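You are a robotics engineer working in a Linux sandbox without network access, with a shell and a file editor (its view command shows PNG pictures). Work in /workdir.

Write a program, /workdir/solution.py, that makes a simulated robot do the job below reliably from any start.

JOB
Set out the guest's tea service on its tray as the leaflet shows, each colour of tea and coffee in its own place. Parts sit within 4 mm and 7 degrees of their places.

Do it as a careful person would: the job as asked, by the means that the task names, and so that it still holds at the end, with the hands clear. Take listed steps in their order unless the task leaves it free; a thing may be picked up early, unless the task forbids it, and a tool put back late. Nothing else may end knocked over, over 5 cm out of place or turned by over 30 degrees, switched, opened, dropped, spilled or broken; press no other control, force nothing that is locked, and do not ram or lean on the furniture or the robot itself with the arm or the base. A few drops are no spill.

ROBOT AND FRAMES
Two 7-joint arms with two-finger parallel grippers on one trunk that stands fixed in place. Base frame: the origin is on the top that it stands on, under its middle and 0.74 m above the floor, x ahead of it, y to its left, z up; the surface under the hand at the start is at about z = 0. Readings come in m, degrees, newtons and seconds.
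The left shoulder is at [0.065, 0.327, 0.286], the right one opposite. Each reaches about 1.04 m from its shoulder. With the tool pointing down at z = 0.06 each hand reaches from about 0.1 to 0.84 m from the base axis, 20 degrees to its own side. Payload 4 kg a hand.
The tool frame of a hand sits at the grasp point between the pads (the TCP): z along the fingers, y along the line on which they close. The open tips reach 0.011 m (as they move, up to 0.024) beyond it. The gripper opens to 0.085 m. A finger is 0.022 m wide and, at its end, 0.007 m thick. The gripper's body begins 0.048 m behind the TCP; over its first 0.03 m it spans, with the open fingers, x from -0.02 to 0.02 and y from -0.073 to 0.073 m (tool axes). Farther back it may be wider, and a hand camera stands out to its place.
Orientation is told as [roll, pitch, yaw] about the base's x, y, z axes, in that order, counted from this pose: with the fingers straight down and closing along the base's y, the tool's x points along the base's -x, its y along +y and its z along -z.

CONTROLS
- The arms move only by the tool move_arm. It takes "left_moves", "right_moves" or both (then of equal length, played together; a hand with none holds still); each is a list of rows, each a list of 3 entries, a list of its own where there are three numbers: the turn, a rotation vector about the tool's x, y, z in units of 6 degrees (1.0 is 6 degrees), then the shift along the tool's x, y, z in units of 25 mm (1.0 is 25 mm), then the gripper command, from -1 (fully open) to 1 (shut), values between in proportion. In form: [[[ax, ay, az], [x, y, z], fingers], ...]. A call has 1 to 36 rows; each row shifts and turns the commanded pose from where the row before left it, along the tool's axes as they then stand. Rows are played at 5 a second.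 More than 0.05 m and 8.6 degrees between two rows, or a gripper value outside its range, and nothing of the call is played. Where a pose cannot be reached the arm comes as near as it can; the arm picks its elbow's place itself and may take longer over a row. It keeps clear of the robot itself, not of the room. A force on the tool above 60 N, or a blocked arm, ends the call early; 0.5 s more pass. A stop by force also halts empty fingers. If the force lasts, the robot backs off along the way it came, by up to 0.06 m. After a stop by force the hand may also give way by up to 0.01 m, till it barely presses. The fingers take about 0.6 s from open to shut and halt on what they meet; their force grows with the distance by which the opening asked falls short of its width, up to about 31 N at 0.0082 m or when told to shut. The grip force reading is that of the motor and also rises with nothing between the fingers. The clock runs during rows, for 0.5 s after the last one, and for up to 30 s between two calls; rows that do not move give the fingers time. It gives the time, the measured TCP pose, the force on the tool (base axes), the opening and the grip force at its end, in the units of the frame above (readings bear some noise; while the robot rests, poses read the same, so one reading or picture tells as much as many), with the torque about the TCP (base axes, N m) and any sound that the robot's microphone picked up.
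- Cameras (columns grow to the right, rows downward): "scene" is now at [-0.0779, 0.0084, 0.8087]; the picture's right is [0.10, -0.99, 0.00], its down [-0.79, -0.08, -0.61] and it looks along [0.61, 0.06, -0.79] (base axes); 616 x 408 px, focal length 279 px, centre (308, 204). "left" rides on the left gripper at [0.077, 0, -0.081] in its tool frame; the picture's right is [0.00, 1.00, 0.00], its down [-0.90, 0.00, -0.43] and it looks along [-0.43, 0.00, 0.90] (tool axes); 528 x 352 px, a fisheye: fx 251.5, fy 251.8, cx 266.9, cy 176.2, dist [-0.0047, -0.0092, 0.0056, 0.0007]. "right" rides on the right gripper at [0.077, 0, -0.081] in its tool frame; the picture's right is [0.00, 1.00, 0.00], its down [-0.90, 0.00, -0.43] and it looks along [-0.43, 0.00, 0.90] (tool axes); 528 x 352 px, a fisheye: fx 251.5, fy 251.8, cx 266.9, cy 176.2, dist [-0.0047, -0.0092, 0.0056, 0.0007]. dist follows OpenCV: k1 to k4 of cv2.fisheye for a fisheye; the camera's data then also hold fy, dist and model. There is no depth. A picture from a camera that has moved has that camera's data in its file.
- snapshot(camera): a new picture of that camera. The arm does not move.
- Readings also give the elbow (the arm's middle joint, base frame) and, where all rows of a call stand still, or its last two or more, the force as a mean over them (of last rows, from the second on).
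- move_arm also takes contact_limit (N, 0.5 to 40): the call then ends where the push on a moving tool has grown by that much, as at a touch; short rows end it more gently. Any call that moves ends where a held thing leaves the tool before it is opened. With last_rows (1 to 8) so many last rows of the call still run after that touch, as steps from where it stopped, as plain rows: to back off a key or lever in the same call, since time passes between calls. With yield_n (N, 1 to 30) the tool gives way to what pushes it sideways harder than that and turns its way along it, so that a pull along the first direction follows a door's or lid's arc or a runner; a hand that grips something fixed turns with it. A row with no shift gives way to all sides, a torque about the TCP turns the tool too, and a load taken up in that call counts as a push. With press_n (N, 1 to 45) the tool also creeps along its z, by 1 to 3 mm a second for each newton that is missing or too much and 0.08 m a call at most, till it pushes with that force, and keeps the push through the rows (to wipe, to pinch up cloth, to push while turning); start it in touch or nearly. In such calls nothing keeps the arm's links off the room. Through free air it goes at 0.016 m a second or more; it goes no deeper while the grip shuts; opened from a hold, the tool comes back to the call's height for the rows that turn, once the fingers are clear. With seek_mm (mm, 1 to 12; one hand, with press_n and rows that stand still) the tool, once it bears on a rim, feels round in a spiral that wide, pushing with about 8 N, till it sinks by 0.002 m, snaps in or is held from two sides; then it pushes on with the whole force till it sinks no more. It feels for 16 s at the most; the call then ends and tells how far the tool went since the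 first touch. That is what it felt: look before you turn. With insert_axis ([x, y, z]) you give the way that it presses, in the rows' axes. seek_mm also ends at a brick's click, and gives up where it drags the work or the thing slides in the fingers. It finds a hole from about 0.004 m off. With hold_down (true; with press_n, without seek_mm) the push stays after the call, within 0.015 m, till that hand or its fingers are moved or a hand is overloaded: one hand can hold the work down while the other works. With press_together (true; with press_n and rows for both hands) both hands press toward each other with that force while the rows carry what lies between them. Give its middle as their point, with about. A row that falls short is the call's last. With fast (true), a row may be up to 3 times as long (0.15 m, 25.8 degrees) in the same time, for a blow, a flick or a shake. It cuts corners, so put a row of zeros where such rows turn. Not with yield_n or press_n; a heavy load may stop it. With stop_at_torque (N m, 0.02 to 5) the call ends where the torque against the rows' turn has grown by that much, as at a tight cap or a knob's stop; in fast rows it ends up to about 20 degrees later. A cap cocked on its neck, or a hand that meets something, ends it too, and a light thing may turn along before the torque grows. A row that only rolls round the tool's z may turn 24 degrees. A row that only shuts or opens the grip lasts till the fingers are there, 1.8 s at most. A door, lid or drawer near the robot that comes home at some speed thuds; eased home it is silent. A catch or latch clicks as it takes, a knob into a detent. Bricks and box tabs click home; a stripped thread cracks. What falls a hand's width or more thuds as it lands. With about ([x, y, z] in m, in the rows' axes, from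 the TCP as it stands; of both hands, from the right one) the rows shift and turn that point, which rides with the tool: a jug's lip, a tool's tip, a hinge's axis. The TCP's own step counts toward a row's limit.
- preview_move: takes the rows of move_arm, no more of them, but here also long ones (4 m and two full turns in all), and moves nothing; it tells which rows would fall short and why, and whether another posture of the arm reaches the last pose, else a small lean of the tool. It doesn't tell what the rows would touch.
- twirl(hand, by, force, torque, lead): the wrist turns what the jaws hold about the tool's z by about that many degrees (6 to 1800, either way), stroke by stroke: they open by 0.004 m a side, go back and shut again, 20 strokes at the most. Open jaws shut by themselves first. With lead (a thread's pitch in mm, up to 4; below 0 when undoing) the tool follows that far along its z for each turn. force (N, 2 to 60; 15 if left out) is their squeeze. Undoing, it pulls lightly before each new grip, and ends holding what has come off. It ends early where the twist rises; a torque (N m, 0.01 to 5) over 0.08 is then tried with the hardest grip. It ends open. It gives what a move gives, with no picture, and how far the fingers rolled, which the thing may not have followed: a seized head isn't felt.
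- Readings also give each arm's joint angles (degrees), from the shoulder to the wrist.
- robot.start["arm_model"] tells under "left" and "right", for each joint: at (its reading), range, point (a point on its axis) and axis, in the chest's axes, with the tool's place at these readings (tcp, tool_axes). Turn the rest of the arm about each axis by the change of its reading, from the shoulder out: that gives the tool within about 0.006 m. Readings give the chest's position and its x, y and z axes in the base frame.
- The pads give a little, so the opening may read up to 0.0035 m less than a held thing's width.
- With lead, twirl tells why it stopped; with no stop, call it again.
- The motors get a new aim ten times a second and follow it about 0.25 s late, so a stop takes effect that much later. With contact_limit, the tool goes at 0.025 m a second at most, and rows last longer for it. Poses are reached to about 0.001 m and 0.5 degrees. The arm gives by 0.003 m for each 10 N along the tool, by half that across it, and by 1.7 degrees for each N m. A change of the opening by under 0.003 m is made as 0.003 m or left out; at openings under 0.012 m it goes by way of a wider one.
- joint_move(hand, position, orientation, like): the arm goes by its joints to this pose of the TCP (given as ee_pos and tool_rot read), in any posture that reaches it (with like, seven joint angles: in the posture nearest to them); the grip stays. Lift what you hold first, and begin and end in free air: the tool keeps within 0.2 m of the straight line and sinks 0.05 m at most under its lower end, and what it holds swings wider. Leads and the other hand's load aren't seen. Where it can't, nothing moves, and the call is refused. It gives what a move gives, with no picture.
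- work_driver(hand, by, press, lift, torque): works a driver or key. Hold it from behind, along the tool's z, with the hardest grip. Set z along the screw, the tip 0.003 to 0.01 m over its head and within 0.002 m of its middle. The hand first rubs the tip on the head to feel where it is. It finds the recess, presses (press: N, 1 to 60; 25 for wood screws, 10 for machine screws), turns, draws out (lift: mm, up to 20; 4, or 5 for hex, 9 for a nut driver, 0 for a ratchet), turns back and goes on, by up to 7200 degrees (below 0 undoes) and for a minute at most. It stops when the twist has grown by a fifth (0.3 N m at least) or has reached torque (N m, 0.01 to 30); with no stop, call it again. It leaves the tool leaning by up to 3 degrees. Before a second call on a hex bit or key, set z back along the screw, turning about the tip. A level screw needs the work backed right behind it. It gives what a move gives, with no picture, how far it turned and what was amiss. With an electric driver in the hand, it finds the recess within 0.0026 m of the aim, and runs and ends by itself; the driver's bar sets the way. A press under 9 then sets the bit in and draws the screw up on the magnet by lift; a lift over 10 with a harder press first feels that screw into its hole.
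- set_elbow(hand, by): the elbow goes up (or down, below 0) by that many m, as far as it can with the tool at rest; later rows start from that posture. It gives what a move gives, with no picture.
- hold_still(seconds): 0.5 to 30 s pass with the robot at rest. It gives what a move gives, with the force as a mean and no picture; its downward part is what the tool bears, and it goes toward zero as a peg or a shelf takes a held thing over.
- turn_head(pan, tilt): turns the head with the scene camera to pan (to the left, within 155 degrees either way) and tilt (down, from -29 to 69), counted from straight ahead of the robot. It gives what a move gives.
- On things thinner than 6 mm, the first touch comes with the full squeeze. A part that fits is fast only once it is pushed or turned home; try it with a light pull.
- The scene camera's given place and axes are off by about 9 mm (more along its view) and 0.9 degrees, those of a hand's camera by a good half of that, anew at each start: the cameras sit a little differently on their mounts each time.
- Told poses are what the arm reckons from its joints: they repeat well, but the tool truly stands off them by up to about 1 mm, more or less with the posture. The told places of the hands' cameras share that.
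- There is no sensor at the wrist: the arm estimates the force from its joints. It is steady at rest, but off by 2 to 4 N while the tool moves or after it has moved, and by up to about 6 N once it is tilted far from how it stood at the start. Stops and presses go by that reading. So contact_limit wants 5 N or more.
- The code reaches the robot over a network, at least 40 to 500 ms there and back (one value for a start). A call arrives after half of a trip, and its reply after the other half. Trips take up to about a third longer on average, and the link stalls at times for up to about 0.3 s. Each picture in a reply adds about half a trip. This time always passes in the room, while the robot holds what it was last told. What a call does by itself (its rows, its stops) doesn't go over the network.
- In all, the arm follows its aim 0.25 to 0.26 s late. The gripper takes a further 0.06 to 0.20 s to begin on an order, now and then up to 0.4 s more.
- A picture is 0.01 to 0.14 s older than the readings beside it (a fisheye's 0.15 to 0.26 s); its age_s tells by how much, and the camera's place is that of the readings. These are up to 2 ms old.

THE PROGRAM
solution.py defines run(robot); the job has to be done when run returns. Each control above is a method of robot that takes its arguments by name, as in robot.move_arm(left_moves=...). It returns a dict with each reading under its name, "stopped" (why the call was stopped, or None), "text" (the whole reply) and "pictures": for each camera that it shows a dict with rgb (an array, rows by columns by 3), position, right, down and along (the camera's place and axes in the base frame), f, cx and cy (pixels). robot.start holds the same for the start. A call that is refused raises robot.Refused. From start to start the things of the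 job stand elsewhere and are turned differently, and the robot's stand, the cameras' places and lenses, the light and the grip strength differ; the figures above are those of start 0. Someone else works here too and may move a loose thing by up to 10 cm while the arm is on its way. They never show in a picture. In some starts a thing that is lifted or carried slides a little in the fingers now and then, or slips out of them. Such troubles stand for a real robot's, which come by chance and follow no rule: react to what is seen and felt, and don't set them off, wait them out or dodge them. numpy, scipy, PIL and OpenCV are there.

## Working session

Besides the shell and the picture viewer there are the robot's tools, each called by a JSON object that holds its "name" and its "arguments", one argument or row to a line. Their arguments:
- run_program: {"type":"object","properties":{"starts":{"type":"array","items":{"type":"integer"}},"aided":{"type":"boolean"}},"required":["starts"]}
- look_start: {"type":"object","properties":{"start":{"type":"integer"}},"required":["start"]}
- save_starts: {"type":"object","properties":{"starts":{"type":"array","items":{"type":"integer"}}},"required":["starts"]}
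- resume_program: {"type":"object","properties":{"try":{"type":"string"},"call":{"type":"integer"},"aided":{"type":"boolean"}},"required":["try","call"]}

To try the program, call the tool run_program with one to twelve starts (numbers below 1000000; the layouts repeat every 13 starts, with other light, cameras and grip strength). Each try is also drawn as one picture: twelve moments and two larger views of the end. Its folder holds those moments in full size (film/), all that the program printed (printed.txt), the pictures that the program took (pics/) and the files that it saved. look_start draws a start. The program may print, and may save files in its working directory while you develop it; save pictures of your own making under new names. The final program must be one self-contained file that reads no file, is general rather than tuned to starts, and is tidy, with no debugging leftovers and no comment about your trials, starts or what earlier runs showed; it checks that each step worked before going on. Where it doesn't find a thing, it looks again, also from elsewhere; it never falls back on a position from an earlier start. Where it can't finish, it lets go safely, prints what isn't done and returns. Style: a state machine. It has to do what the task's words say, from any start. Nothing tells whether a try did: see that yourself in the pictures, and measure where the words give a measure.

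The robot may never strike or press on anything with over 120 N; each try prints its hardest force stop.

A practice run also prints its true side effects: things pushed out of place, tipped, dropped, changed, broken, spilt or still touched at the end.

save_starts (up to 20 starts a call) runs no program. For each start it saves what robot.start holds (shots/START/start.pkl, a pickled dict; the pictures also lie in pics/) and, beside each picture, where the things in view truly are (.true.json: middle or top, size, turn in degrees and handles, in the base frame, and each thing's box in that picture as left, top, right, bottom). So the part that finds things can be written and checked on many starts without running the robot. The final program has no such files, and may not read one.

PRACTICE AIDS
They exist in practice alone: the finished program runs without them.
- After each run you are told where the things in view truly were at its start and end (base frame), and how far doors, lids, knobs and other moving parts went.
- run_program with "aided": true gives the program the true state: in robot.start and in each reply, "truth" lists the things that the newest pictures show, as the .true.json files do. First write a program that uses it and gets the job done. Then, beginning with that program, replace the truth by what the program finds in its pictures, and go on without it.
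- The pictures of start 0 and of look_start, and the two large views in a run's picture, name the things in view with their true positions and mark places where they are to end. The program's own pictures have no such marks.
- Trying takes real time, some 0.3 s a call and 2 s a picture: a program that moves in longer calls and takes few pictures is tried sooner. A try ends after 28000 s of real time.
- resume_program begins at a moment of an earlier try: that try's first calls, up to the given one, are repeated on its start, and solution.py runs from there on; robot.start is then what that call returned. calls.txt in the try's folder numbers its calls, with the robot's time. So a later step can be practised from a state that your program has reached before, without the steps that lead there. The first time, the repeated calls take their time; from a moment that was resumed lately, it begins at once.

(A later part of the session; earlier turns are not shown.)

View /workdir/v/a.png

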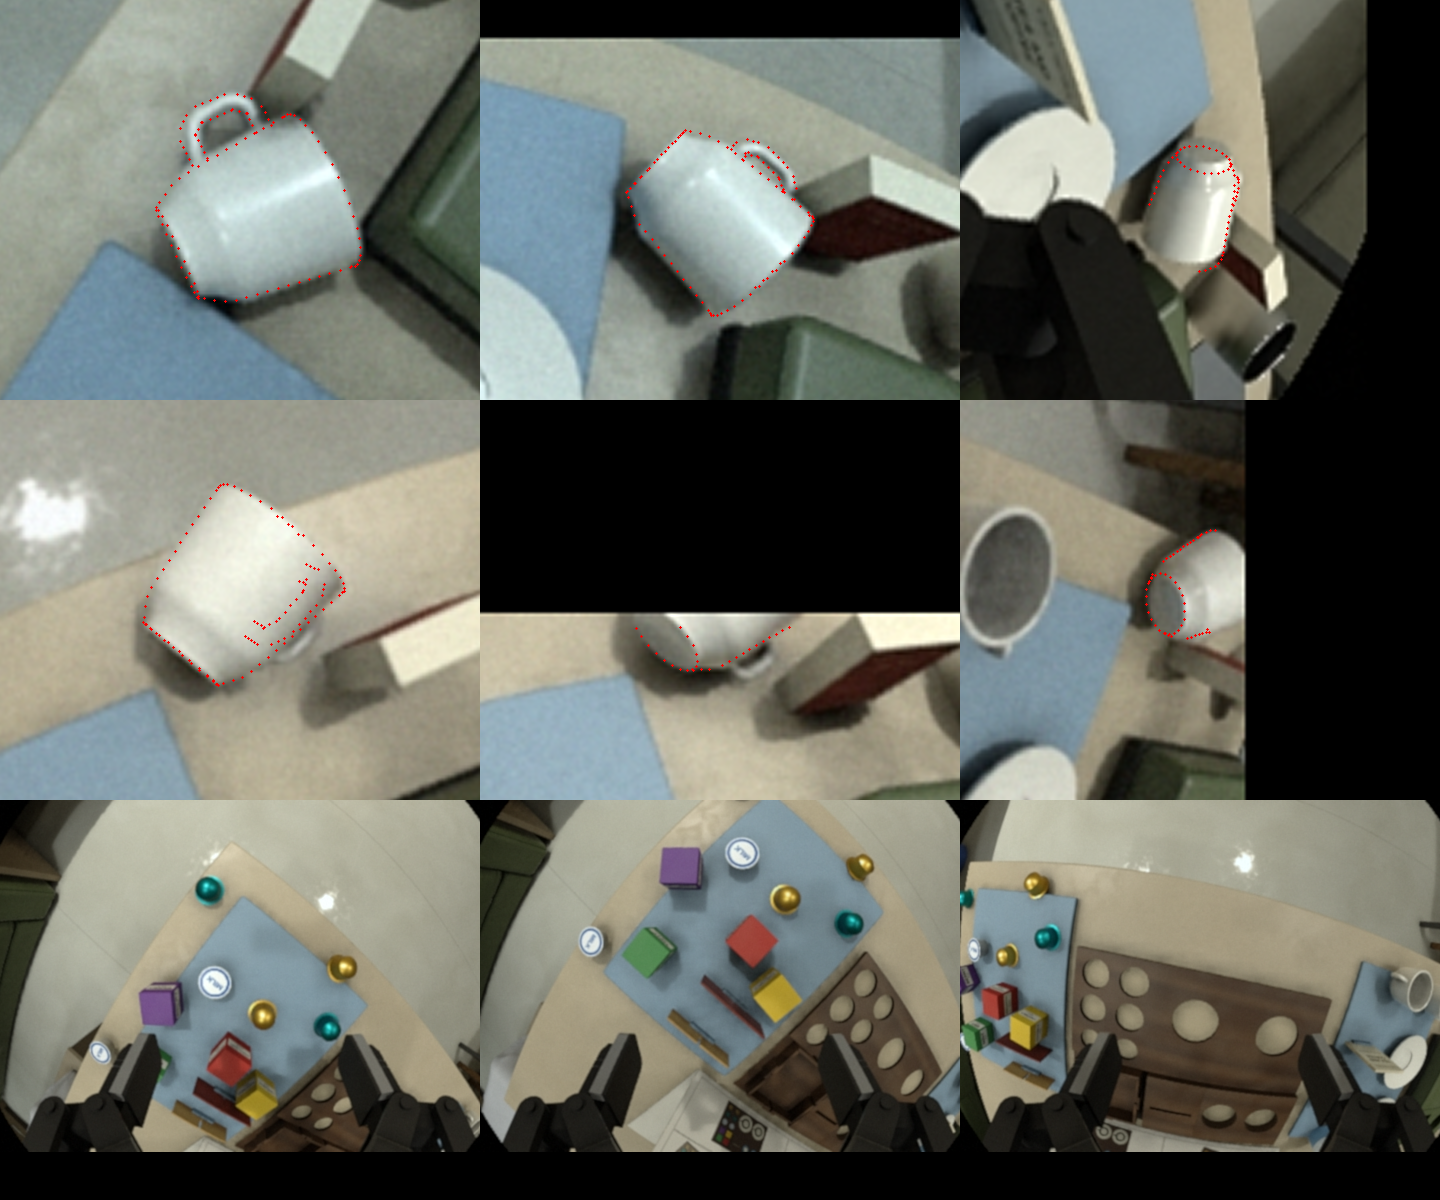

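```bash
cd /workdir && ls && wc -l src/*.py && cat src/a_base.py src/b_shapes.py
```

```text
build.sh
calls.py
dev.py
devlib.py
devwrap.py
e1.py
fitlib.py
geo.py
kin.py
logs.py
lst.py
mont.py
pics
runs
shapefit.py
shots
solution.py
src
start0
t.py
t2.py
traycal.pkl
traycal.py
traycal2.py
v
  101 src/a_base.py
  210 src/b_shapes.py
  185 src/c_arm.py
  239 src/d_vision.py
   74 src/e_parts.py
  275 src/f_finding.py
 1084 total
"""Sets out the guest's tea service on its tray, step by step as the leaflet shows."""

import itertools
from dataclasses import dataclass, field

import cv2
import numpy as np
from scipy import ndimage
from scipy.spatial.transform import Rotation

MM = 0.001
EX, EY, EZ = np.eye(3)
DOWN = np.diag([-1.0, 1.0, -1.0])


class Trouble(Exception):
    """A step did not go as planned."""


# --------------------------------------------------------------------------- geometry

def turn(vector):
    """The rotation matrix of a rotation vector."""
    return cv2.Rodrigues(np.asarray(vector, float))[0]


def turn_of(matrix):
    """The rotation vector of a rotation matrix."""
    return Rotation.from_matrix(matrix).as_rotvec()


def about(axis, degrees):
    return turn(np.asarray(axis, float) * np.radians(degrees))


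def unit(v):
    return v / np.maximum(np.linalg.norm(v, axis=-1, keepdims=True), 1e-12)


def wrap(degrees, period=360.0):
    return (degrees + period / 2) % period - period / 2


def heading(v):
    return float(np.degrees(np.arctan2(v[1], v[0])))


def angle_between(a, b):
    return float(np.degrees(np.arccos(np.clip(unit(a) @ unit(b), -1, 1))))


class Pose:
    """A rigid placement: origin p and axes R."""

    def __init__(self, p=(0, 0, 0), R=None):
        self.p = np.array(p, float)
        self.R = np.eye(3) if R is None else np.array(R, float)

    def __matmul__(self, other):
        return Pose(self.p + self.R @ other.p, self.R @ other.R)

    def __call__(self, points):
        return np.asarray(points) @ self.R.T + self.p

    @property
    def inverse(self):
        return Pose(-self.R.T @ self.p, self.R.T)

    @property
    def yaw(self):
        return heading(self.R[:, 0])

    @property
    def tilt(self):
        return angle_between(self.R[:, 2], EZ)

    def shifted(self, by):
        return Pose(self.p + by, self.R)

    def at_height(self, z):
        return Pose([self.p[0], self.p[1], z], self.R)

    def turned(self, vector, pivot):
        R = turn(vector)
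        return Pose(pivot + R @ (self.p - pivot), R @ self.R)


def level(x, y, z, yaw=0.0):
    return Pose([x, y, z], about(EZ, yaw))


def pointing(yaw, pitch=0.0):
    """Tool axes: fingers down, turned by yaw; a positive pitch swings the tips toward the camera's side."""
    return about(EZ, yaw) @ about(EY, pitch) @ DOWN


def lean_and_twist(R):
    """Splits tool axes into a lean from the vertical (a rotation vector) and the yaw before it."""
    lean = unit(np.cross(-EZ, R[:, 2])) * np.radians(angle_between(-EZ, R[:, 2]))
    return lean, heading((turn(-lean) @ R @ DOWN)[:, 0])


# --------------------------------------------------------------------------- shapes (given in mm)

def strokes(corners, spacing):
    """Points and tangents along the lines between pairs of corners."""
    points, tangents = [], []
    for a, b in corners:
        a, b = np.array(a, float) * MM, np.array(b, float) * MM
        count = max(1, int(np.linalg.norm(b - a) / spacing + 0.37))
        points.append(a + (b - a) * ((np.arange(count) + 0.5) / count)[:, None])
        tangents.append(np.tile(unit(b - a), (count, 1)))
    return np.vstack(points), np.vstack(tangents)


def circle(radius, z, spacing, centre=(0, 0)):
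    """Points and tangents around a level circle."""
    count = max(8, int(2 * np.pi * radius * MM / spacing))
    angles = np.arange(count) * 2 * np.pi / count
    out = np.c_[np.cos(angles), np.sin(angles), np.zeros(count)]
    return (out * radius + [*centre, z]) * MM, np.cross(EZ, out)


class Block:
    """A box between two corners."""

    def __init__(self, low, high):
        self.middle = (np.array(low) + high) / 2 * MM
        self.half = (np.array(high) - low) / 2 * MM
        corners = list(itertools.product(*zip(low, high)))
        self.lines = strokes([(corners[i], corners[i | bit]) for i in range(8) for bit in (1, 2, 4) if not i & bit],
                             5 * MM)
        self.skin = self.lines[0]

    def distance(self, points):
        d = np.abs(points - self.middle) - self.half
        return np.linalg.norm(np.maximum(d, 0), axis=-1) + np.minimum(d.max(axis=-1), 0)

    def edges(self, eye):
        return self.lines


class Lathe:
    """A solid of revolution: a profile of (radius, height) from axis to axis, and the rings that show as edges."""

    def __init__(self, profile, rings, walls):
        profile = np.array(profile, float)
        self.start, self.step = profile[:-1] * MM, np.diff(profile, axis=0) * MM
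        rings = [circle(*(profile[r] if isinstance(r, int) else r), 4.5 * MM) for r in rings]
        self.rings = [np.vstack(part) for part in zip(*rings)]
        self.skin = np.vstack([circle(r, z, 6 * MM)[0] for r, z in profile if r])
        self.walls = strokes([(profile[i], profile[i + 1]) for i in walls], 4 * MM) if walls else None

    def distance(self, points):
        r, z = np.hypot(points[..., 0], points[..., 1])[..., None], points[..., 2:]
        a, b = r - self.start[:, 0], z - self.start[:, 1]
        dr, dz = self.step.T
        s = np.clip((a * dr + b * dz) / (dr * dr + dz * dz), 0, 1)
        size = np.sqrt(((a - s * dr) ** 2 + (b - s * dz) ** 2).min(axis=-1))
        crossings = ((b >= 0) != (b >= dz)) & ((b * dr - a * dz) * dz > 0)
        return np.where(crossings.sum(axis=-1) % 2, -size, size)

    def edges(self, eye):
        if self.walls is None:
            return self.rings
        (r, z), (dr, dz) = self.walls[0].T, self.walls[1].T
        cosine = (r + dr / dz * (eye[2] - z)) / max(np.hypot(eye[0], eye[1]), 1e-6)
        points, tangents = [self.rings[0]], [self.rings[1]]
        for side in (-1, 1):
            angle = np.arctan2(eye[1], eye[0]) + side * np.arccos(np.clip(cosine, -1, 1))
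            c, s, real = np.cos(angle), np.sin(angle), np.abs(cosine) < 0.95
            points.append(np.c_[r * c, r * s, z][real])
            tangents.append(np.c_[dr * c, dr * s, dz][real])
        return np.vstack(points), np.vstack(tangents)


class Tube:
    """A bent rod."""

    def __init__(self, path, radius):
        self.points, self.tangents = strokes(zip(path[:-1], path[1:]), 2.5 * MM)
        self.radius = radius * MM
        self.skin = np.vstack([self.edges(eye)[0] for eye in (EX, EY)])

    def distance(self, points):
        return np.linalg.norm(points[..., None, :] - self.points, axis=-1).min(axis=-1) - self.radius

    def edges(self, eye):
        side = unit(np.cross(self.tangents, eye - self.points)) * self.radius
        return np.vstack([self.points + side, self.points - side]), np.vstack([self.tangents] * 2)


class Solid:
    """A union of blocks, lathes and tubes in one frame."""

    two_toned = False

    def __init__(self, *pieces):
        self.pieces = pieces
        self.skin = np.vstack([piece.skin for piece in pieces])
        self.middle = (self.skin.min(axis=0) + self.skin.max(axis=0)) / 2
        self.reach = np.linalg.norm(self.skin - self.middle, axis=1).max()
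        spread = self.skin[np.linspace(0, len(self.skin) - 1, 40).astype(int)] - self.middle
        self.core = self.middle + spread * np.resize([0.25, 0.5, 0.75], 40)[:, None]

    def distance(self, points):
        return np.min([piece.distance(points) for piece in self.pieces], axis=0)

    def edges(self, eye):
        return [np.vstack(part) for part in zip(*(piece.edges(eye) for piece in self.pieces))]

    def hides(self, points, eye, slack=0.5 * MM):
        """Which of the points lie behind the solid, seen from eye."""
        ray = unit(eye - points)
        along = ((self.middle - points) * ray).sum(axis=1)
        miss = np.linalg.norm(points + along[:, None] * ray - self.middle, axis=1)
        hidden = np.zeros(len(points), bool)
        live = np.flatnonzero(miss < self.reach)
        depth = np.maximum(along - self.reach, 1.2 * MM)
        for _ in range(14):
            if not live.size:
                break
            gap = self.distance(points[live] + depth[live, None] * ray[live])
            hidden[live] = gap < -slack
            depth[live] += np.maximum(gap + 1.2 * MM, 0.3 * depth[live].clip(max=8 * MM))
            live = live[(gap >= -slack) & (depth[live] < along[live] + self.reach)]
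        return hidden

    def outline(self, eye):
        """Points and tangents of the edges that can be seen from eye."""
        points, tangents = self.edges(eye)
        seen = ~self.hides(points, eye)
        return points[seen], tangents[seen]


# The tray's frame: origin under its middle, x toward the guest (the saucers' side), y toward the tea box's side.
FLOOR, FRONT_DECK, REAR_DECK, BOX_TOP = 9.0, 15.0, 27.0, 34.0
BOX = (-71.0, 108.0)
CARD_SLOT = (-80.0, 10.0)
SAUCER_POCKETS = [(66.0, -108.0), (66.0, 2.0)]
BOTTLE_POCKETS = [(-75.0, -128.0), (-75.0, -62.0)]
CAPSULE_ROWS = {"milk pot": 4.0, "teal capsule": 52.0, "gold capsule": 100.0}
CAPSULE_COLUMNS = (86.0, 139.0)


class Tray(Solid):
    """The tray. Its outline runs so that, seen from above, the darker side of each edge is on the right."""

    two_toned = True

    def __init__(self):
        x, y = BOX
        walls = [Block((x + a, y + b, 0), (x + c, y + d, BOX_TOP)) for a, b, c, d in
                 [(-52, -52, -45, 52), (45, -52, 52, 52), (-52, -52, 52, -45), (-52, 45, 52, 52)]]
        super().__init__(Block((-130, -170, 0), (130, 170, FLOOR)), Block((-19, -170, 0), (130, 170, FRONT_DECK)),
                         Block((-130, -170, 0), (-19, 51, REAR_DECK)), *walls)
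        self.box = Solid(*walls)
        pockets = [(centre, 29.0, FRONT_DECK) for centre in SAUCER_POCKETS]
        pockets += [(centre, 25.9, REAR_DECK) for centre in BOTTLE_POCKETS]
        pockets += [((row, column), 16.2 if name == "milk pot" else 19.2, FRONT_DECK)
                    for name, row in CAPSULE_ROWS.items() for column in CAPSULE_COLUMNS]
        self.rims = [np.vstack(part) for part in zip(*(circle(r, z, 5 * MM, centre) for centre, r, z in pockets))]
        u, v = CARD_SLOT
        self.slot = strokes([((u + 2.6 * s, v + 28 * s, REAR_DECK), (u + 2.6 * s, v - 28 * s, REAR_DECK)) for s in (-1, 1)]
                            + [((u - s, v + 31 * s, REAR_DECK), (u + s, v + 31 * s, REAR_DECK)) for s in (-1, 1)], 4 * MM)
        self.borders = strokes([((130, 165, FRONT_DECK), (130, -165, FRONT_DECK)),
                                ((125, -170, FRONT_DECK), (-12, -170, FRONT_DECK)),
                                ((-25, -170, REAR_DECK), (-125, -170, REAR_DECK)),
                                ((-130, -165, REAR_DECK), (-130, 45, REAR_DECK)),
                                ((-12, 170, FRONT_DECK), (125, 170, FRONT_DECK))], 10 * MM)
        corners = [np.array([x + a, y + b, BOX_TOP]) for a, b in ((45, 45), (45, -45), (-45, -45), (-45, 45))]
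        self.lips = strokes([(a + (b - a) * s, a + (b - a) * (s + 0.36))
                             for a, b in zip(corners, corners[1:] + corners[:1]) for s in (0.08, 0.56)], 4 * MM)

    def outline(self, eye):
        def facing(edge):
            return (unit(eye - edge[0]) * np.cross(edge[1], EZ)).sum(axis=1)

        floors = (np.c_[self.rims[0][:, :2], np.full(len(self.rims[0]), FLOOR * MM)], self.rims[1])
        chosen = [(self.rims, facing(self.rims) > 0.05), (floors, facing(self.rims) < -0.15),
                  (self.slot, slice(None)), (self.borders, facing(self.borders) > 0.03),
                  (self.lips, facing(self.lips) > 0.12)]
        points, tangents = (np.vstack([edge[k][keep] for edge, keep in chosen]) for k in (0, 1))
        seen = points[:, 2] > (BOX_TOP - 1) * MM
        seen[~seen] = ~self.box.hides(points[~seen], eye, slack=0.0)
        return points[seen], tangents[seen]


TRAY = Tray()


LOWER_DIVIDER = Solid(Block((-48.5, -1.5, 0), (48.5, 1.5, 32)))
UPPER_DIVIDER = Solid(Block((-48.5, -1.5, 0), (48.5, 1.5, 40)))
CARD = Solid(Block((-30, -2, 0), (30, 2, 85)))
CARTON = Solid(Block((-19, -19, 0), (19, 19, 50)))
CAPSULE = Solid(Lathe([(0, 0), (18.1, 0), (18.1, 1), (14.9, 1), (13.4, 22.8), (5.8, 28.5), (0, 28.5)],
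                      rings=[2, 4, 5], walls=[3, 4]))
MILK_POT = Solid(Lathe([(0, 0), (13.6, 0), (16.3, 25), (18.4, 25), (18.4, 26), (0, 26)],
                       rings=[1, 4, (16.3, 26), (13.8, 26)], walls=[1]))
BOTTLE = Solid(Lathe([(0, 0), (25.2, 0), (25.2, 85), (12.1, 113), (12.1, 119), (14.5, 119), (14.5, 132), (0, 132)],
                     rings=[1, 5, 6, (25.2, 32.5), (25.2, 73)], walls=[1, 2, 5]))
SAUCER = Solid(Lathe([(0, 0), (28, 0), (28, 8.3), (52.2, 17), (52.2, 20), (19.9, 12), (19.9, 9), (0, 9)],
                     rings=[4, 5], walls=[]))
CUP_BODY = Solid(Lathe([(0, 0), (17.6, 0), (23.3, 9.7), (29.3, 56), (26, 56), (20.5, 11), (15, 4), (0, 4)],
                       rings=[1, 3, 4], walls=[1, 2]))
HANDLE = Solid(Tube([(27, 0, 47), (37, 0, 47), (42, 0, 41), (42, 0, 27), (37, 0, 21), (25, 0, 21)], 3))
CUP = Solid(*CUP_BODY.pieces, *HANDLE.pieces)
HOLDER = Solid(Block((-22, -7, 0), (22, 7, 10)))
LEAFLET = Solid(Block((-297, -216, -1), (0, 216, 0)))
LEAFLET_STAND = Solid(Block((-305, -224, -15), (5, 224, 5)))
MAT = 9 * MM
```

```bash
cd /workdir && cat src/c_arm.py src/d_vision.py
```

```text
# --------------------------------------------------------------------------- the arms

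FULL_OPEN = 0.0852
STILL = [0.0, 0.0, 0.0]


class Chain:
    """The kinematics of one arm."""

    def __init__(self, model, chest):
        self.zero = np.radians(model["at"])
        self.limits = np.array(model["range"], float)
        self.points = np.array(model["point"]) + chest
        self.axes = unit(np.array(model["axis"], float))
        axes = Rotation.from_matrix(np.array(model["tool_axes"]).T).as_matrix()
        self.tool = Pose(np.array(model["tcp"]) + chest, axes)
        self.shoulder = np.array([*self.points[0][:2], self.points[1][2]])
        self.sense = float(np.sign(self.axes[0][2]))

    def forward(self, q):
        """The tool's pose, and the points and axes of the joints, at joint angles q (radians)."""
        R, t, points, axes = np.eye(3), np.zeros(3), [], []
        for point, axis, angle in zip(self.points, self.axes, q - self.zero):
            points.append(R @ point + t)
            axes.append(R @ axis)
            step = turn(axis * angle)
            t = t + R @ (point - step @ point)
            R = R @ step
        return Pose(t, R) @ self.tool, np.array(points), np.array(axes)

    def posture(self, pose, margin=4.0):
        """Joint angles (degrees) with the elbow up that put the tool at pose, or None."""
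        wrist = pose.p - 0.31 * pose.R[:, 2] - self.shoulder
        if not 0.29 < np.linalg.norm(wrist) < 0.728:
            return None
        q = np.radians([0.0, 35.0, 0.0, 75.0, 0.0, 70.0, 0.0])
        q[0] = self.sense * np.radians(wrap(heading(wrist) - heading(self.forward(q)[0].p - self.shoulder)))
        tool, _, axes = self.forward(q)
        q[6] = np.radians(wrap(heading(pose.R[:, 1]) - heading(tool.R[:, 1]))) * np.sign(axes[6][2])
        free = [0, 1, 3, 4, 5, 6]
        for _ in range(30):
            tool, points, axes = self.forward(q)
            error = np.r_[pose.p - tool.p, 0.3 * cv2.Rodrigues(pose.R @ tool.R.T)[0].ravel()]
            if np.linalg.norm(error) < 0.5 * MM:
                q = wrap(np.degrees(q))
                room = np.minimum(q - self.limits[:, 0], self.limits[:, 1] - q)
                return q if room.min() > margin and room[6] > 3 * margin and q[3] > 14 else None
            J = np.r_[np.cross(axes, tool.p - points).T, 0.3 * axes.T][:, free]
            step = np.linalg.solve(J.T @ J + 1e-5 * np.eye(6), J.T @ error)
            q[free] += step * min(1.0, 0.5 / np.abs(step).max())
        return None


class Rig:
    """The robot and its latest readings."""

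    def __init__(self, robot):
        self.robot = robot
        self.readings = dict(robot.start)

    def call(self, control, **arguments):
        try:
            reply = getattr(self.robot, control)(**arguments)
        except self.robot.Refused as refusal:
            raise Trouble(f"{control} was refused: {refusal}") from None
        self.readings.update(reply)
        return reply


class Arm:
    """One arm with its gripper and its hand camera."""

    def __init__(self, rig, side):
        self.rig, self.side = rig, side
        self.chain = Chain(rig.readings["arm_model"][side], np.array(rig.readings["chest position"]))
        self.asked = FULL_OPEN
        self.mount = np.zeros(6)
        self.calibrated = False

    def reading(self, name):
        return self.rig.readings[f"{self.side}_{name}"]

    @property
    def pose(self):
        return Pose(self.reading("ee_pos"),
                    Rotation.from_euler("xyz", self.reading("tool_rot"), degrees=True).as_matrix() @ DOWN)

    @property
    def joints(self):
        return np.array(self.reading("joint angles"))

    @property
    def opening(self):
        return self.reading("opening")

    @property
    def force(self):
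        return np.array(self.reading("contact_force"))

    @property
    def grip(self):
        return float(np.clip(1 - 2 * self.asked / FULL_OPEN, -1, 1))

    def play(self, poses, rest=0, **options):
        """Runs the tool through poses, one to a row, then rests; tells why it was stopped, if it was."""
        poses = list(poses)
        while True:
            batch, poses = poses[:32], poses[32:]
            rows, last = [], self.pose
            for pose in batch:
                step = last.inverse @ pose
                rows.append([(np.degrees(turn_of(step.R)) / 6).tolist(), (step.p / 0.025).tolist(), self.grip])
                last = pose
            if not poses:
                rows += [[STILL, STILL, self.grip]] * rest
            stopped = self.rig.call("move_arm", **{f"{self.side}_moves": rows}, **options)["stopped"]
            if stopped or not poses:
                return stopped
            distance, angle = self.off(last)
            if distance > 8 * MM or angle > 3:
                return "out of reach"
            poses.insert(0, last)

    def line(self, start, end, joints, pace):
        """Poses along a straight line, turning the way round that keeps the wrist off its stop."""
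        (lean0, twist0), (lean1, twist1) = lean_and_twist(start.R), lean_and_twist(end.R)
        spin = wrap(twist1 - twist0)
        if abs(spin) > 3 or np.linalg.norm(end.p - start.p) > 0.05:
            goal = self.chain.posture(end, margin=0)
            if goal is not None:
                swing = heading(end.p - self.chain.shoulder) - heading(start.p - self.chain.shoulder)
                spin += 360 * round((wrap(swing) + self.chain.sense * (goal[6] - joints[6]) - spin) / 360)
                joints = goal
        count = max(np.linalg.norm(end.p - start.p) / pace,
                    (abs(spin) + np.degrees(np.linalg.norm(lean1 - lean0))) / 8)
        steps = np.ones(1) if count <= 1 else np.r_[0.5, np.ones(int(np.ceil(count - 1))), 0.5]
        return [Pose(start.p + s * (end.p - start.p), turn(lean0 + s * (lean1 - lean0)) @ pointing(twist0 + s * spin))
                for s in np.cumsum(steps) / steps.sum()], joints

    def move(self, *goals, pace=0.03, rest=0, **options):
        """Moves through the goals on straight lines; tells why it was stopped, if it was."""
        poses, last, joints = [], self.pose, self.joints
        for goal in goals:
            part, joints = self.line(last, goal, joints, pace)
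            poses += part
            last = goal
        return self.play(poses, rest, **options)

    def off(self, goal):
        """How far the tool stands from goal, in metres and degrees."""
        pose = self.pose
        return np.linalg.norm(pose.p - goal.p), np.degrees(np.linalg.norm(turn_of(pose.R.T @ goal.R)))

    def go(self, *goals, pace=0.03, rest=1):
        """Moves through free air, and checks that the tool has arrived."""
        stopped = self.move(*goals, pace=pace, rest=rest)
        distance, angle = self.off(goals[-1])
        if stopped or distance > 5 * MM or angle > 2.5:
            raise Trouble(f"the {self.side} hand fell short: {stopped}")

    def trim(self, goal):
        """Takes out what is left of the way to goal."""
        for _ in range(3):
            distance, angle = self.off(goal)
            if distance < 0.3 * MM and angle < 0.17:
                break
            self.play([goal], rest=1)

    def swing(self, goal):
        """Goes to goal by the joints, which also brings the elbow back up."""
        posture = self.chain.posture(goal, margin=0)
        if posture is None:
            raise Trouble(f"the {self.side} hand does not reach that far")
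        angles = Rotation.from_matrix(goal.R @ DOWN).as_euler("xyz", degrees=True)
        self.rig.call("joint_move", hand=self.side, position=goal.p.tolist(), orientation=angles.tolist(),
                      like=posture.tolist())

    def open_to(self, width, rest=2):
        self.asked = float(np.clip(width, 0, FULL_OPEN))
        return self.play([], rest)

    def picture(self):
        return self.rig.call("snapshot", camera=self.side)["pictures"][self.side]


# --------------------------------------------------------------------------- pictures

TONES = np.array([[1 / 3, 1.4, -0.6], [1 / 3, -1.4, -0.6], [1 / 3, 0.0, 1.2]], np.float32)
POCKET_HUE = np.array([0.065, -0.115])


def tip_reach(opening):
    """How far the finger tips reach beyond the TCP."""
    return float(np.interp(opening, np.array([12, 25, 40, 60, 85.2]) * MM, [24.5, 24.0, 22.4, 18.8, 11.1])) * MM


def finger_slabs(opening):
    """Convex pieces of the gripper, each as its corners in the tool's frame."""
    tip, half = tip_reach(opening) / MM, opening / 2 / MM
    elbow = 64 + 0.22 * half
    slabs = [(11, [(half, tip), (half + 7.5, tip), (half + 7.5, tip - 6), (half, tip - 6)]),
             (11, [(half, tip - 6), (half + 13.5, tip - 6), (half + 13.5, tip - 38), (half, tip - 38)]),
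             (19, [(half, tip - 38), (half + 13.5, tip - 38), (half + 27, tip - 45), (elbow, tip - 92),
                   (elbow, -88), (5, -88)]),
             (20, [(0, -47), (22, -47), (42, -80), (0, -80)])]
    return [np.array([(x, side * y, z) for x in (-width, width) for y, z in outline]) * MM
            for width, outline in slabs for side in (-1, 1)]


def doubled(normals):
    """Directions with their angles doubled, so that opposite ones agree."""
    return np.c_[normals[:, 0] ** 2 - normals[:, 1] ** 2, 2 * normals[:, 0] * normals[:, 1]]


class View:
    """A picture with its camera; mount corrects the camera's told place and axes, cast its colours."""

    def __init__(self, picture, mount=np.zeros(6), cast=np.zeros(2), tool=None, opening=FULL_OPEN):
        self.picture, self.cast, self.tool, self.opening = picture, cast, tool, opening
        self.rgb = np.asarray(picture["rgb"], np.float32)
        self.focal = np.array([picture["f"], picture.get("fy", picture["f"])])
        self.centre = np.array([picture["cx"], picture["cy"]])
        self.dist = picture["dist"] if picture.get("model") == "fisheye" else None
        self.correct(mount)
        self.tones = cv2.GaussianBlur(self.rgb, (0, 0), 0.7) @ TONES
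        dx, dy = (cv2.Sobel(self.tones, cv2.CV_32F, *order) / 8 for order in ((1, 0), (0, 1)))
        energy = (dx * dx + dy * dy).sum(axis=2)
        self.grain = float(np.sqrt(np.median(energy[60:260, 120:400])))
        floor = (1.5 * self.grain + 0.015 * self.tones[..., 0]) ** 2
        flow = np.dstack([(dx * dx - dy * dy).sum(axis=2), 2 * (dx * dy).sum(axis=2)])
        self.flow = cv2.GaussianBlur(flow / (energy + floor)[..., None], (0, 0), 0.8)
        soft = cv2.GaussianBlur(self.rgb, (0, 0), 1.2)
        logs = np.log(soft + 6)
        self.chroma, self.glare = logs[..., ::2] - logs[..., 1:2], soft.min(axis=2) > 225
        self.maps = {}

    def likeness(self, hue):
        """How like the hue each pixel is, from 0 to 1."""
        if hue not in self.maps:
            pale, deep, spread = (np.array(part) for part in hue)
            apart = (self.chroma - self.cast) * ~self.glare[..., None] - pale
            apart -= np.clip(apart @ (deep - pale) / np.sum((deep - pale) ** 2), 0, 1)[..., None] * (deep - pale)
            self.maps[hue] = np.exp(-0.5 * (apart ** 2).sum(axis=2) / spread ** 2).astype(np.float32)
        return self.maps[hue]

    def correct(self, mount):
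        told = np.array([self.picture[k] for k in ("right", "down", "along")], float)
        self.eye = np.asarray(self.picture["position"], float) + mount[:3] @ told
        self.axes = turn(-mount[3:]) @ told
        height, width = self.rgb.shape[:2]
        blocked = np.ones((height, width), np.uint8)
        blocked[4:-4, 4:-4] = 0
        if self.dist is not None:
            rows, columns = np.ogrid[:height, :width]
            blocked[np.hypot(columns - self.centre[0], rows - self.centre[1]) > self.focal[0]] = 1
        if self.tool is not None:
            fingers = np.zeros_like(blocked)
            for slab in finger_slabs(self.opening):
                cv2.fillConvexPoly(fingers, cv2.convexHull(self.project(self.tool(slab)).round().astype(np.int32)), 1)
            size = 9 if np.any(mount) else 37
            blocked |= cv2.dilate(fingers, np.ones((size, size), np.uint8))
        self.blocked = blocked.astype(bool)

    def project(self, points):
        local = (np.asarray(points) - self.eye) @ self.axes.T
        if self.dist is None:
            return self.centre + self.focal * local[..., :2] / np.maximum(local[..., 2:], 1e-3)
        side = np.maximum(np.hypot(local[..., 0], local[..., 1]), 1e-12)
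        angle = np.arctan2(side, local[..., 2]).clip(max=1.4)
        bent = angle * np.polyval([*self.dist[::-1], 1.0], angle * angle)
        return self.centre + self.focal * local[..., :2] * (bent / side)[..., None]

    def cells(self, pixels):
        """Row and column of each pixel, kept inside the picture."""
        height, width = self.blocked.shape
        return ((pixels[..., 1] + 0.5).astype(int).clip(0, height - 1),
                (pixels[..., 0] + 0.5).astype(int).clip(0, width - 1))

    def sees(self, points):
        return ~self.blocked[self.cells(self.project(points))]

    def trace(self, points, tangents):
        """Where edge points show, their normals there, and the pixels they move across per metre of shift."""
        pixels = self.project(points)
        slopes = (self.project(points[:, None] + 1e-5 * np.eye(3)) - pixels[:, None]) / 1e-5
        normals = unit(np.einsum("nk,nki->ni", tangents, slopes))[:, ::-1] * [-1, 1]
        return pixels, normals, np.einsum("nki,ni->nk", slopes, normals)

    def nearest_edges(self, pixels, normals, span, two_toned=False):
        """The offset along each normal to the best edge within span pixels, and whether there is one.

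        With two_toned, only edges count that get darker along the normal."""
        steps = np.arange(-span - 1.5, span + 1.6, 0.5)
        grid = (pixels[:, None] + normals[:, None] * steps[:, None]).astype(np.float32)
        tones = cv2.remap(self.tones, grid[..., 0], grid[..., 1], cv2.INTER_CUBIC)
        change = tones[:, :-2] - tones[:, 2:]
        strength = change[..., 0] if two_toned else np.linalg.norm(change, axis=2)
        before, here, after = strength[:, :-2], strength[:, 1:-1], strength[:, 2:]
        steps, grid = steps[2:-2], grid[:, 2:-2]
        cells = self.cells(grid)
        aligned = (self.flow[cells] * doubled(normals)[:, None]).sum(axis=2)
        merit = (np.sqrt(here.clip(0)) * (here >= before) * (here > after) * (aligned > 0.25) * ~self.blocked[cells]
                 * np.exp(-0.8 * (steps / span) ** 2))
        best, rows = merit.argmax(axis=1), np.arange(len(pixels))
        a, b, c = before[rows, best], here[rows, best], after[rows, best]
        return steps[best] + 0.25 * (a - c) / np.minimum(a - 2 * b + c, -1e-9), merit[rows, best] > 0


def unhidden(points, view, others):
    """Which of the points neither the fingers nor the others (pairs of solid and pose) hide."""
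    seen = view.sees(points)
    for other, place in others:
        inverse = place.inverse
        seen[seen] = ~other.hides(inverse(points[seen]), inverse(view.eye), slack=-1 * MM)
    return seen


def visible_outline(solid, pose, view, others=()):
    """Points and tangents of the solid's edges that show in the view."""
    points, tangents = solid.outline(pose.inverse(view.eye))
    points, tangents = pose(points), tangents @ pose.R.T
    seen = unhidden(points, view, others)
    return points[seen], tangents[seen]


def agreement(solid, pose, view, shifts, most=70):
    """For each shift of the pose: the summed agreement of outline and picture, and how much of the outline shows."""
    points, tangents = solid.outline(pose.inverse(view.eye))
    pick = np.linspace(0, len(points) - 1, min(most, len(points))).astype(int)
    points, tangents = pose(points[pick]), tangents[pick] @ pose.R.T
    _, normals, _ = view.trace(points, tangents)
    cells = view.cells(view.project(points + shifts[:, None]))
    seen = ~view.blocked[cells]
    fits = (view.flow[cells] * doubled(normals)).sum(axis=2)
    return (fits * seen).mean(axis=1), seen.mean(axis=1)


def grid(half_x, half_y, step, heights=(0.0,)):
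    xs, ys = (np.arange(-int(half / step), int(half / step) + 1) * step for half in (half_x, half_y))
    return np.array(list(itertools.product(xs, ys, heights)))


def robust_solve(J, offsets, scale, stiffness, drift, weights=1.0):
    """The step that best explains the offsets (pixels), held back toward where the unknowns began."""
    step = np.zeros(J.shape[1])
    for _ in range(5):
        w = weights / (1 + ((offsets - J @ step) / scale) ** 2)
        step = np.linalg.solve((J.T * w) @ J + np.diag(stiffness), (J.T * w) @ offsets - stiffness * drift)
    return step


@dataclass
class Fit:
    pose: Pose
    support: float
    count: int


def align(solid, pose, views, slack, spans=(4, 2.5, 1.5, 1.5), others=(), axes=np.eye(3), pivot=None, focus=None):
    """Moves the solid until its outline lies on the pictures' edges.

    slack tells how freely it may shift along (mm) and turn about (degrees) the given axes, through pivot.
    With focus, edges near that point count most."""
    slack = np.maximum(np.r_[np.array(slack[:3]) * MM, np.radians(slack[3:])], 1e-7)
    pivot = pose(solid.middle) if pivot is None else pivot
    drift, support, count = np.zeros(6), 0.0, 0
    for span in spans:
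        rows, offsets, weights, count = [], [], [], 0
        for view in views:
            points, tangents = visible_outline(solid, pose, view, others)
            if len(points) < 5:
                continue
            pixels, normals, slopes = view.trace(points, tangents)
            offset, found = view.nearest_edges(pixels, normals, span, solid.two_toned)
            rows.append(np.c_[slopes @ axes, np.cross(points - pivot, slopes) @ axes][found])
            offsets.append(offset[found])
            distance = np.linalg.norm(points[found] - focus, axis=1) if focus is not None else 0 * offset[found]
            weights.append(1 / (1 + (distance / 0.07) ** 2))
            count += len(points)
        if not rows or sum(map(len, rows)) < 8:
            return Fit(pose, 0.0, count)
        J, offsets = np.vstack(rows), np.concatenate(offsets)
        step = robust_solve(J, offsets, max(0.5, span / 3), 1 / slack ** 2, drift, np.concatenate(weights))
        support = float((np.abs(offsets - J @ step) < 1.0).sum() / count)
        pose = pose.turned(axes @ step[3:], pivot).shifted(axes @ step[:3])
        pivot, drift = pivot + axes @ step[:3], drift + step
    return Fit(pose, support, count)


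def calibrate(views, tray, others=()):
    """Finds how a hand camera sits on its mount, and the tray's pose, from pictures of the tray."""
    mount = np.zeros(6)
    stiffness = 1 / np.r_[[8 * MM] * 3, [0.015] * 3, 1.0, 1.0, 1.0] ** 2
    for span in (12, 12, 9, 7, 5, 3, 2, 1.5, 1.5):
        rows, offsets, count = [], [], 0
        for view in views:
            points, tangents = visible_outline(TRAY, tray, view, others)
            if len(points) < 5:
                continue
            pixels, normals, slopes = view.trace(points, tangents)
            offset, found = view.nearest_edges(pixels, normals, span, True)
            rows.append(np.c_[-slopes @ view.axes.T, -np.cross(points - view.eye, slopes) @ view.axes.T,
                              slopes[:, :2], np.cross(points - tray.p, slopes)[:, 2]][found])
            offsets.append(offset[found])
            count += len(points)
        if count < 100:
            return mount, Fit(tray, 0.0, count)
        J, offsets = np.vstack(rows), np.concatenate(offsets)
        step = robust_solve(J, offsets, max(0.5, span / 4), stiffness, np.r_[mount, 0, 0, 0])
        mount = mount + step[:6]
        tray = tray.turned(step[8] * EZ, tray.p).shifted([*step[6:8], 0])
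        for view in views:
            view.correct(mount)
    return mount, Fit(tray, float((np.abs(offsets - J @ step) < 1.0).sum() / count), count)



def colour_cast(views, tray):
    """A camera's colour cast, from the pale floors of the tray's pockets."""
    centres = SAUCER_POCKETS + [(row, column) for row in CAPSULE_ROWS.values() for column in CAPSULE_COLUMNS]
    points = tray(np.vstack([circle(6, FLOOR, MM, centre)[0] for centre in centres]))
    samples = [view.chroma[view.cells(view.project(points[view.sees(points)]))] for view in views]
    return np.median(np.vstack(samples), axis=0) - POCKET_HUE
```

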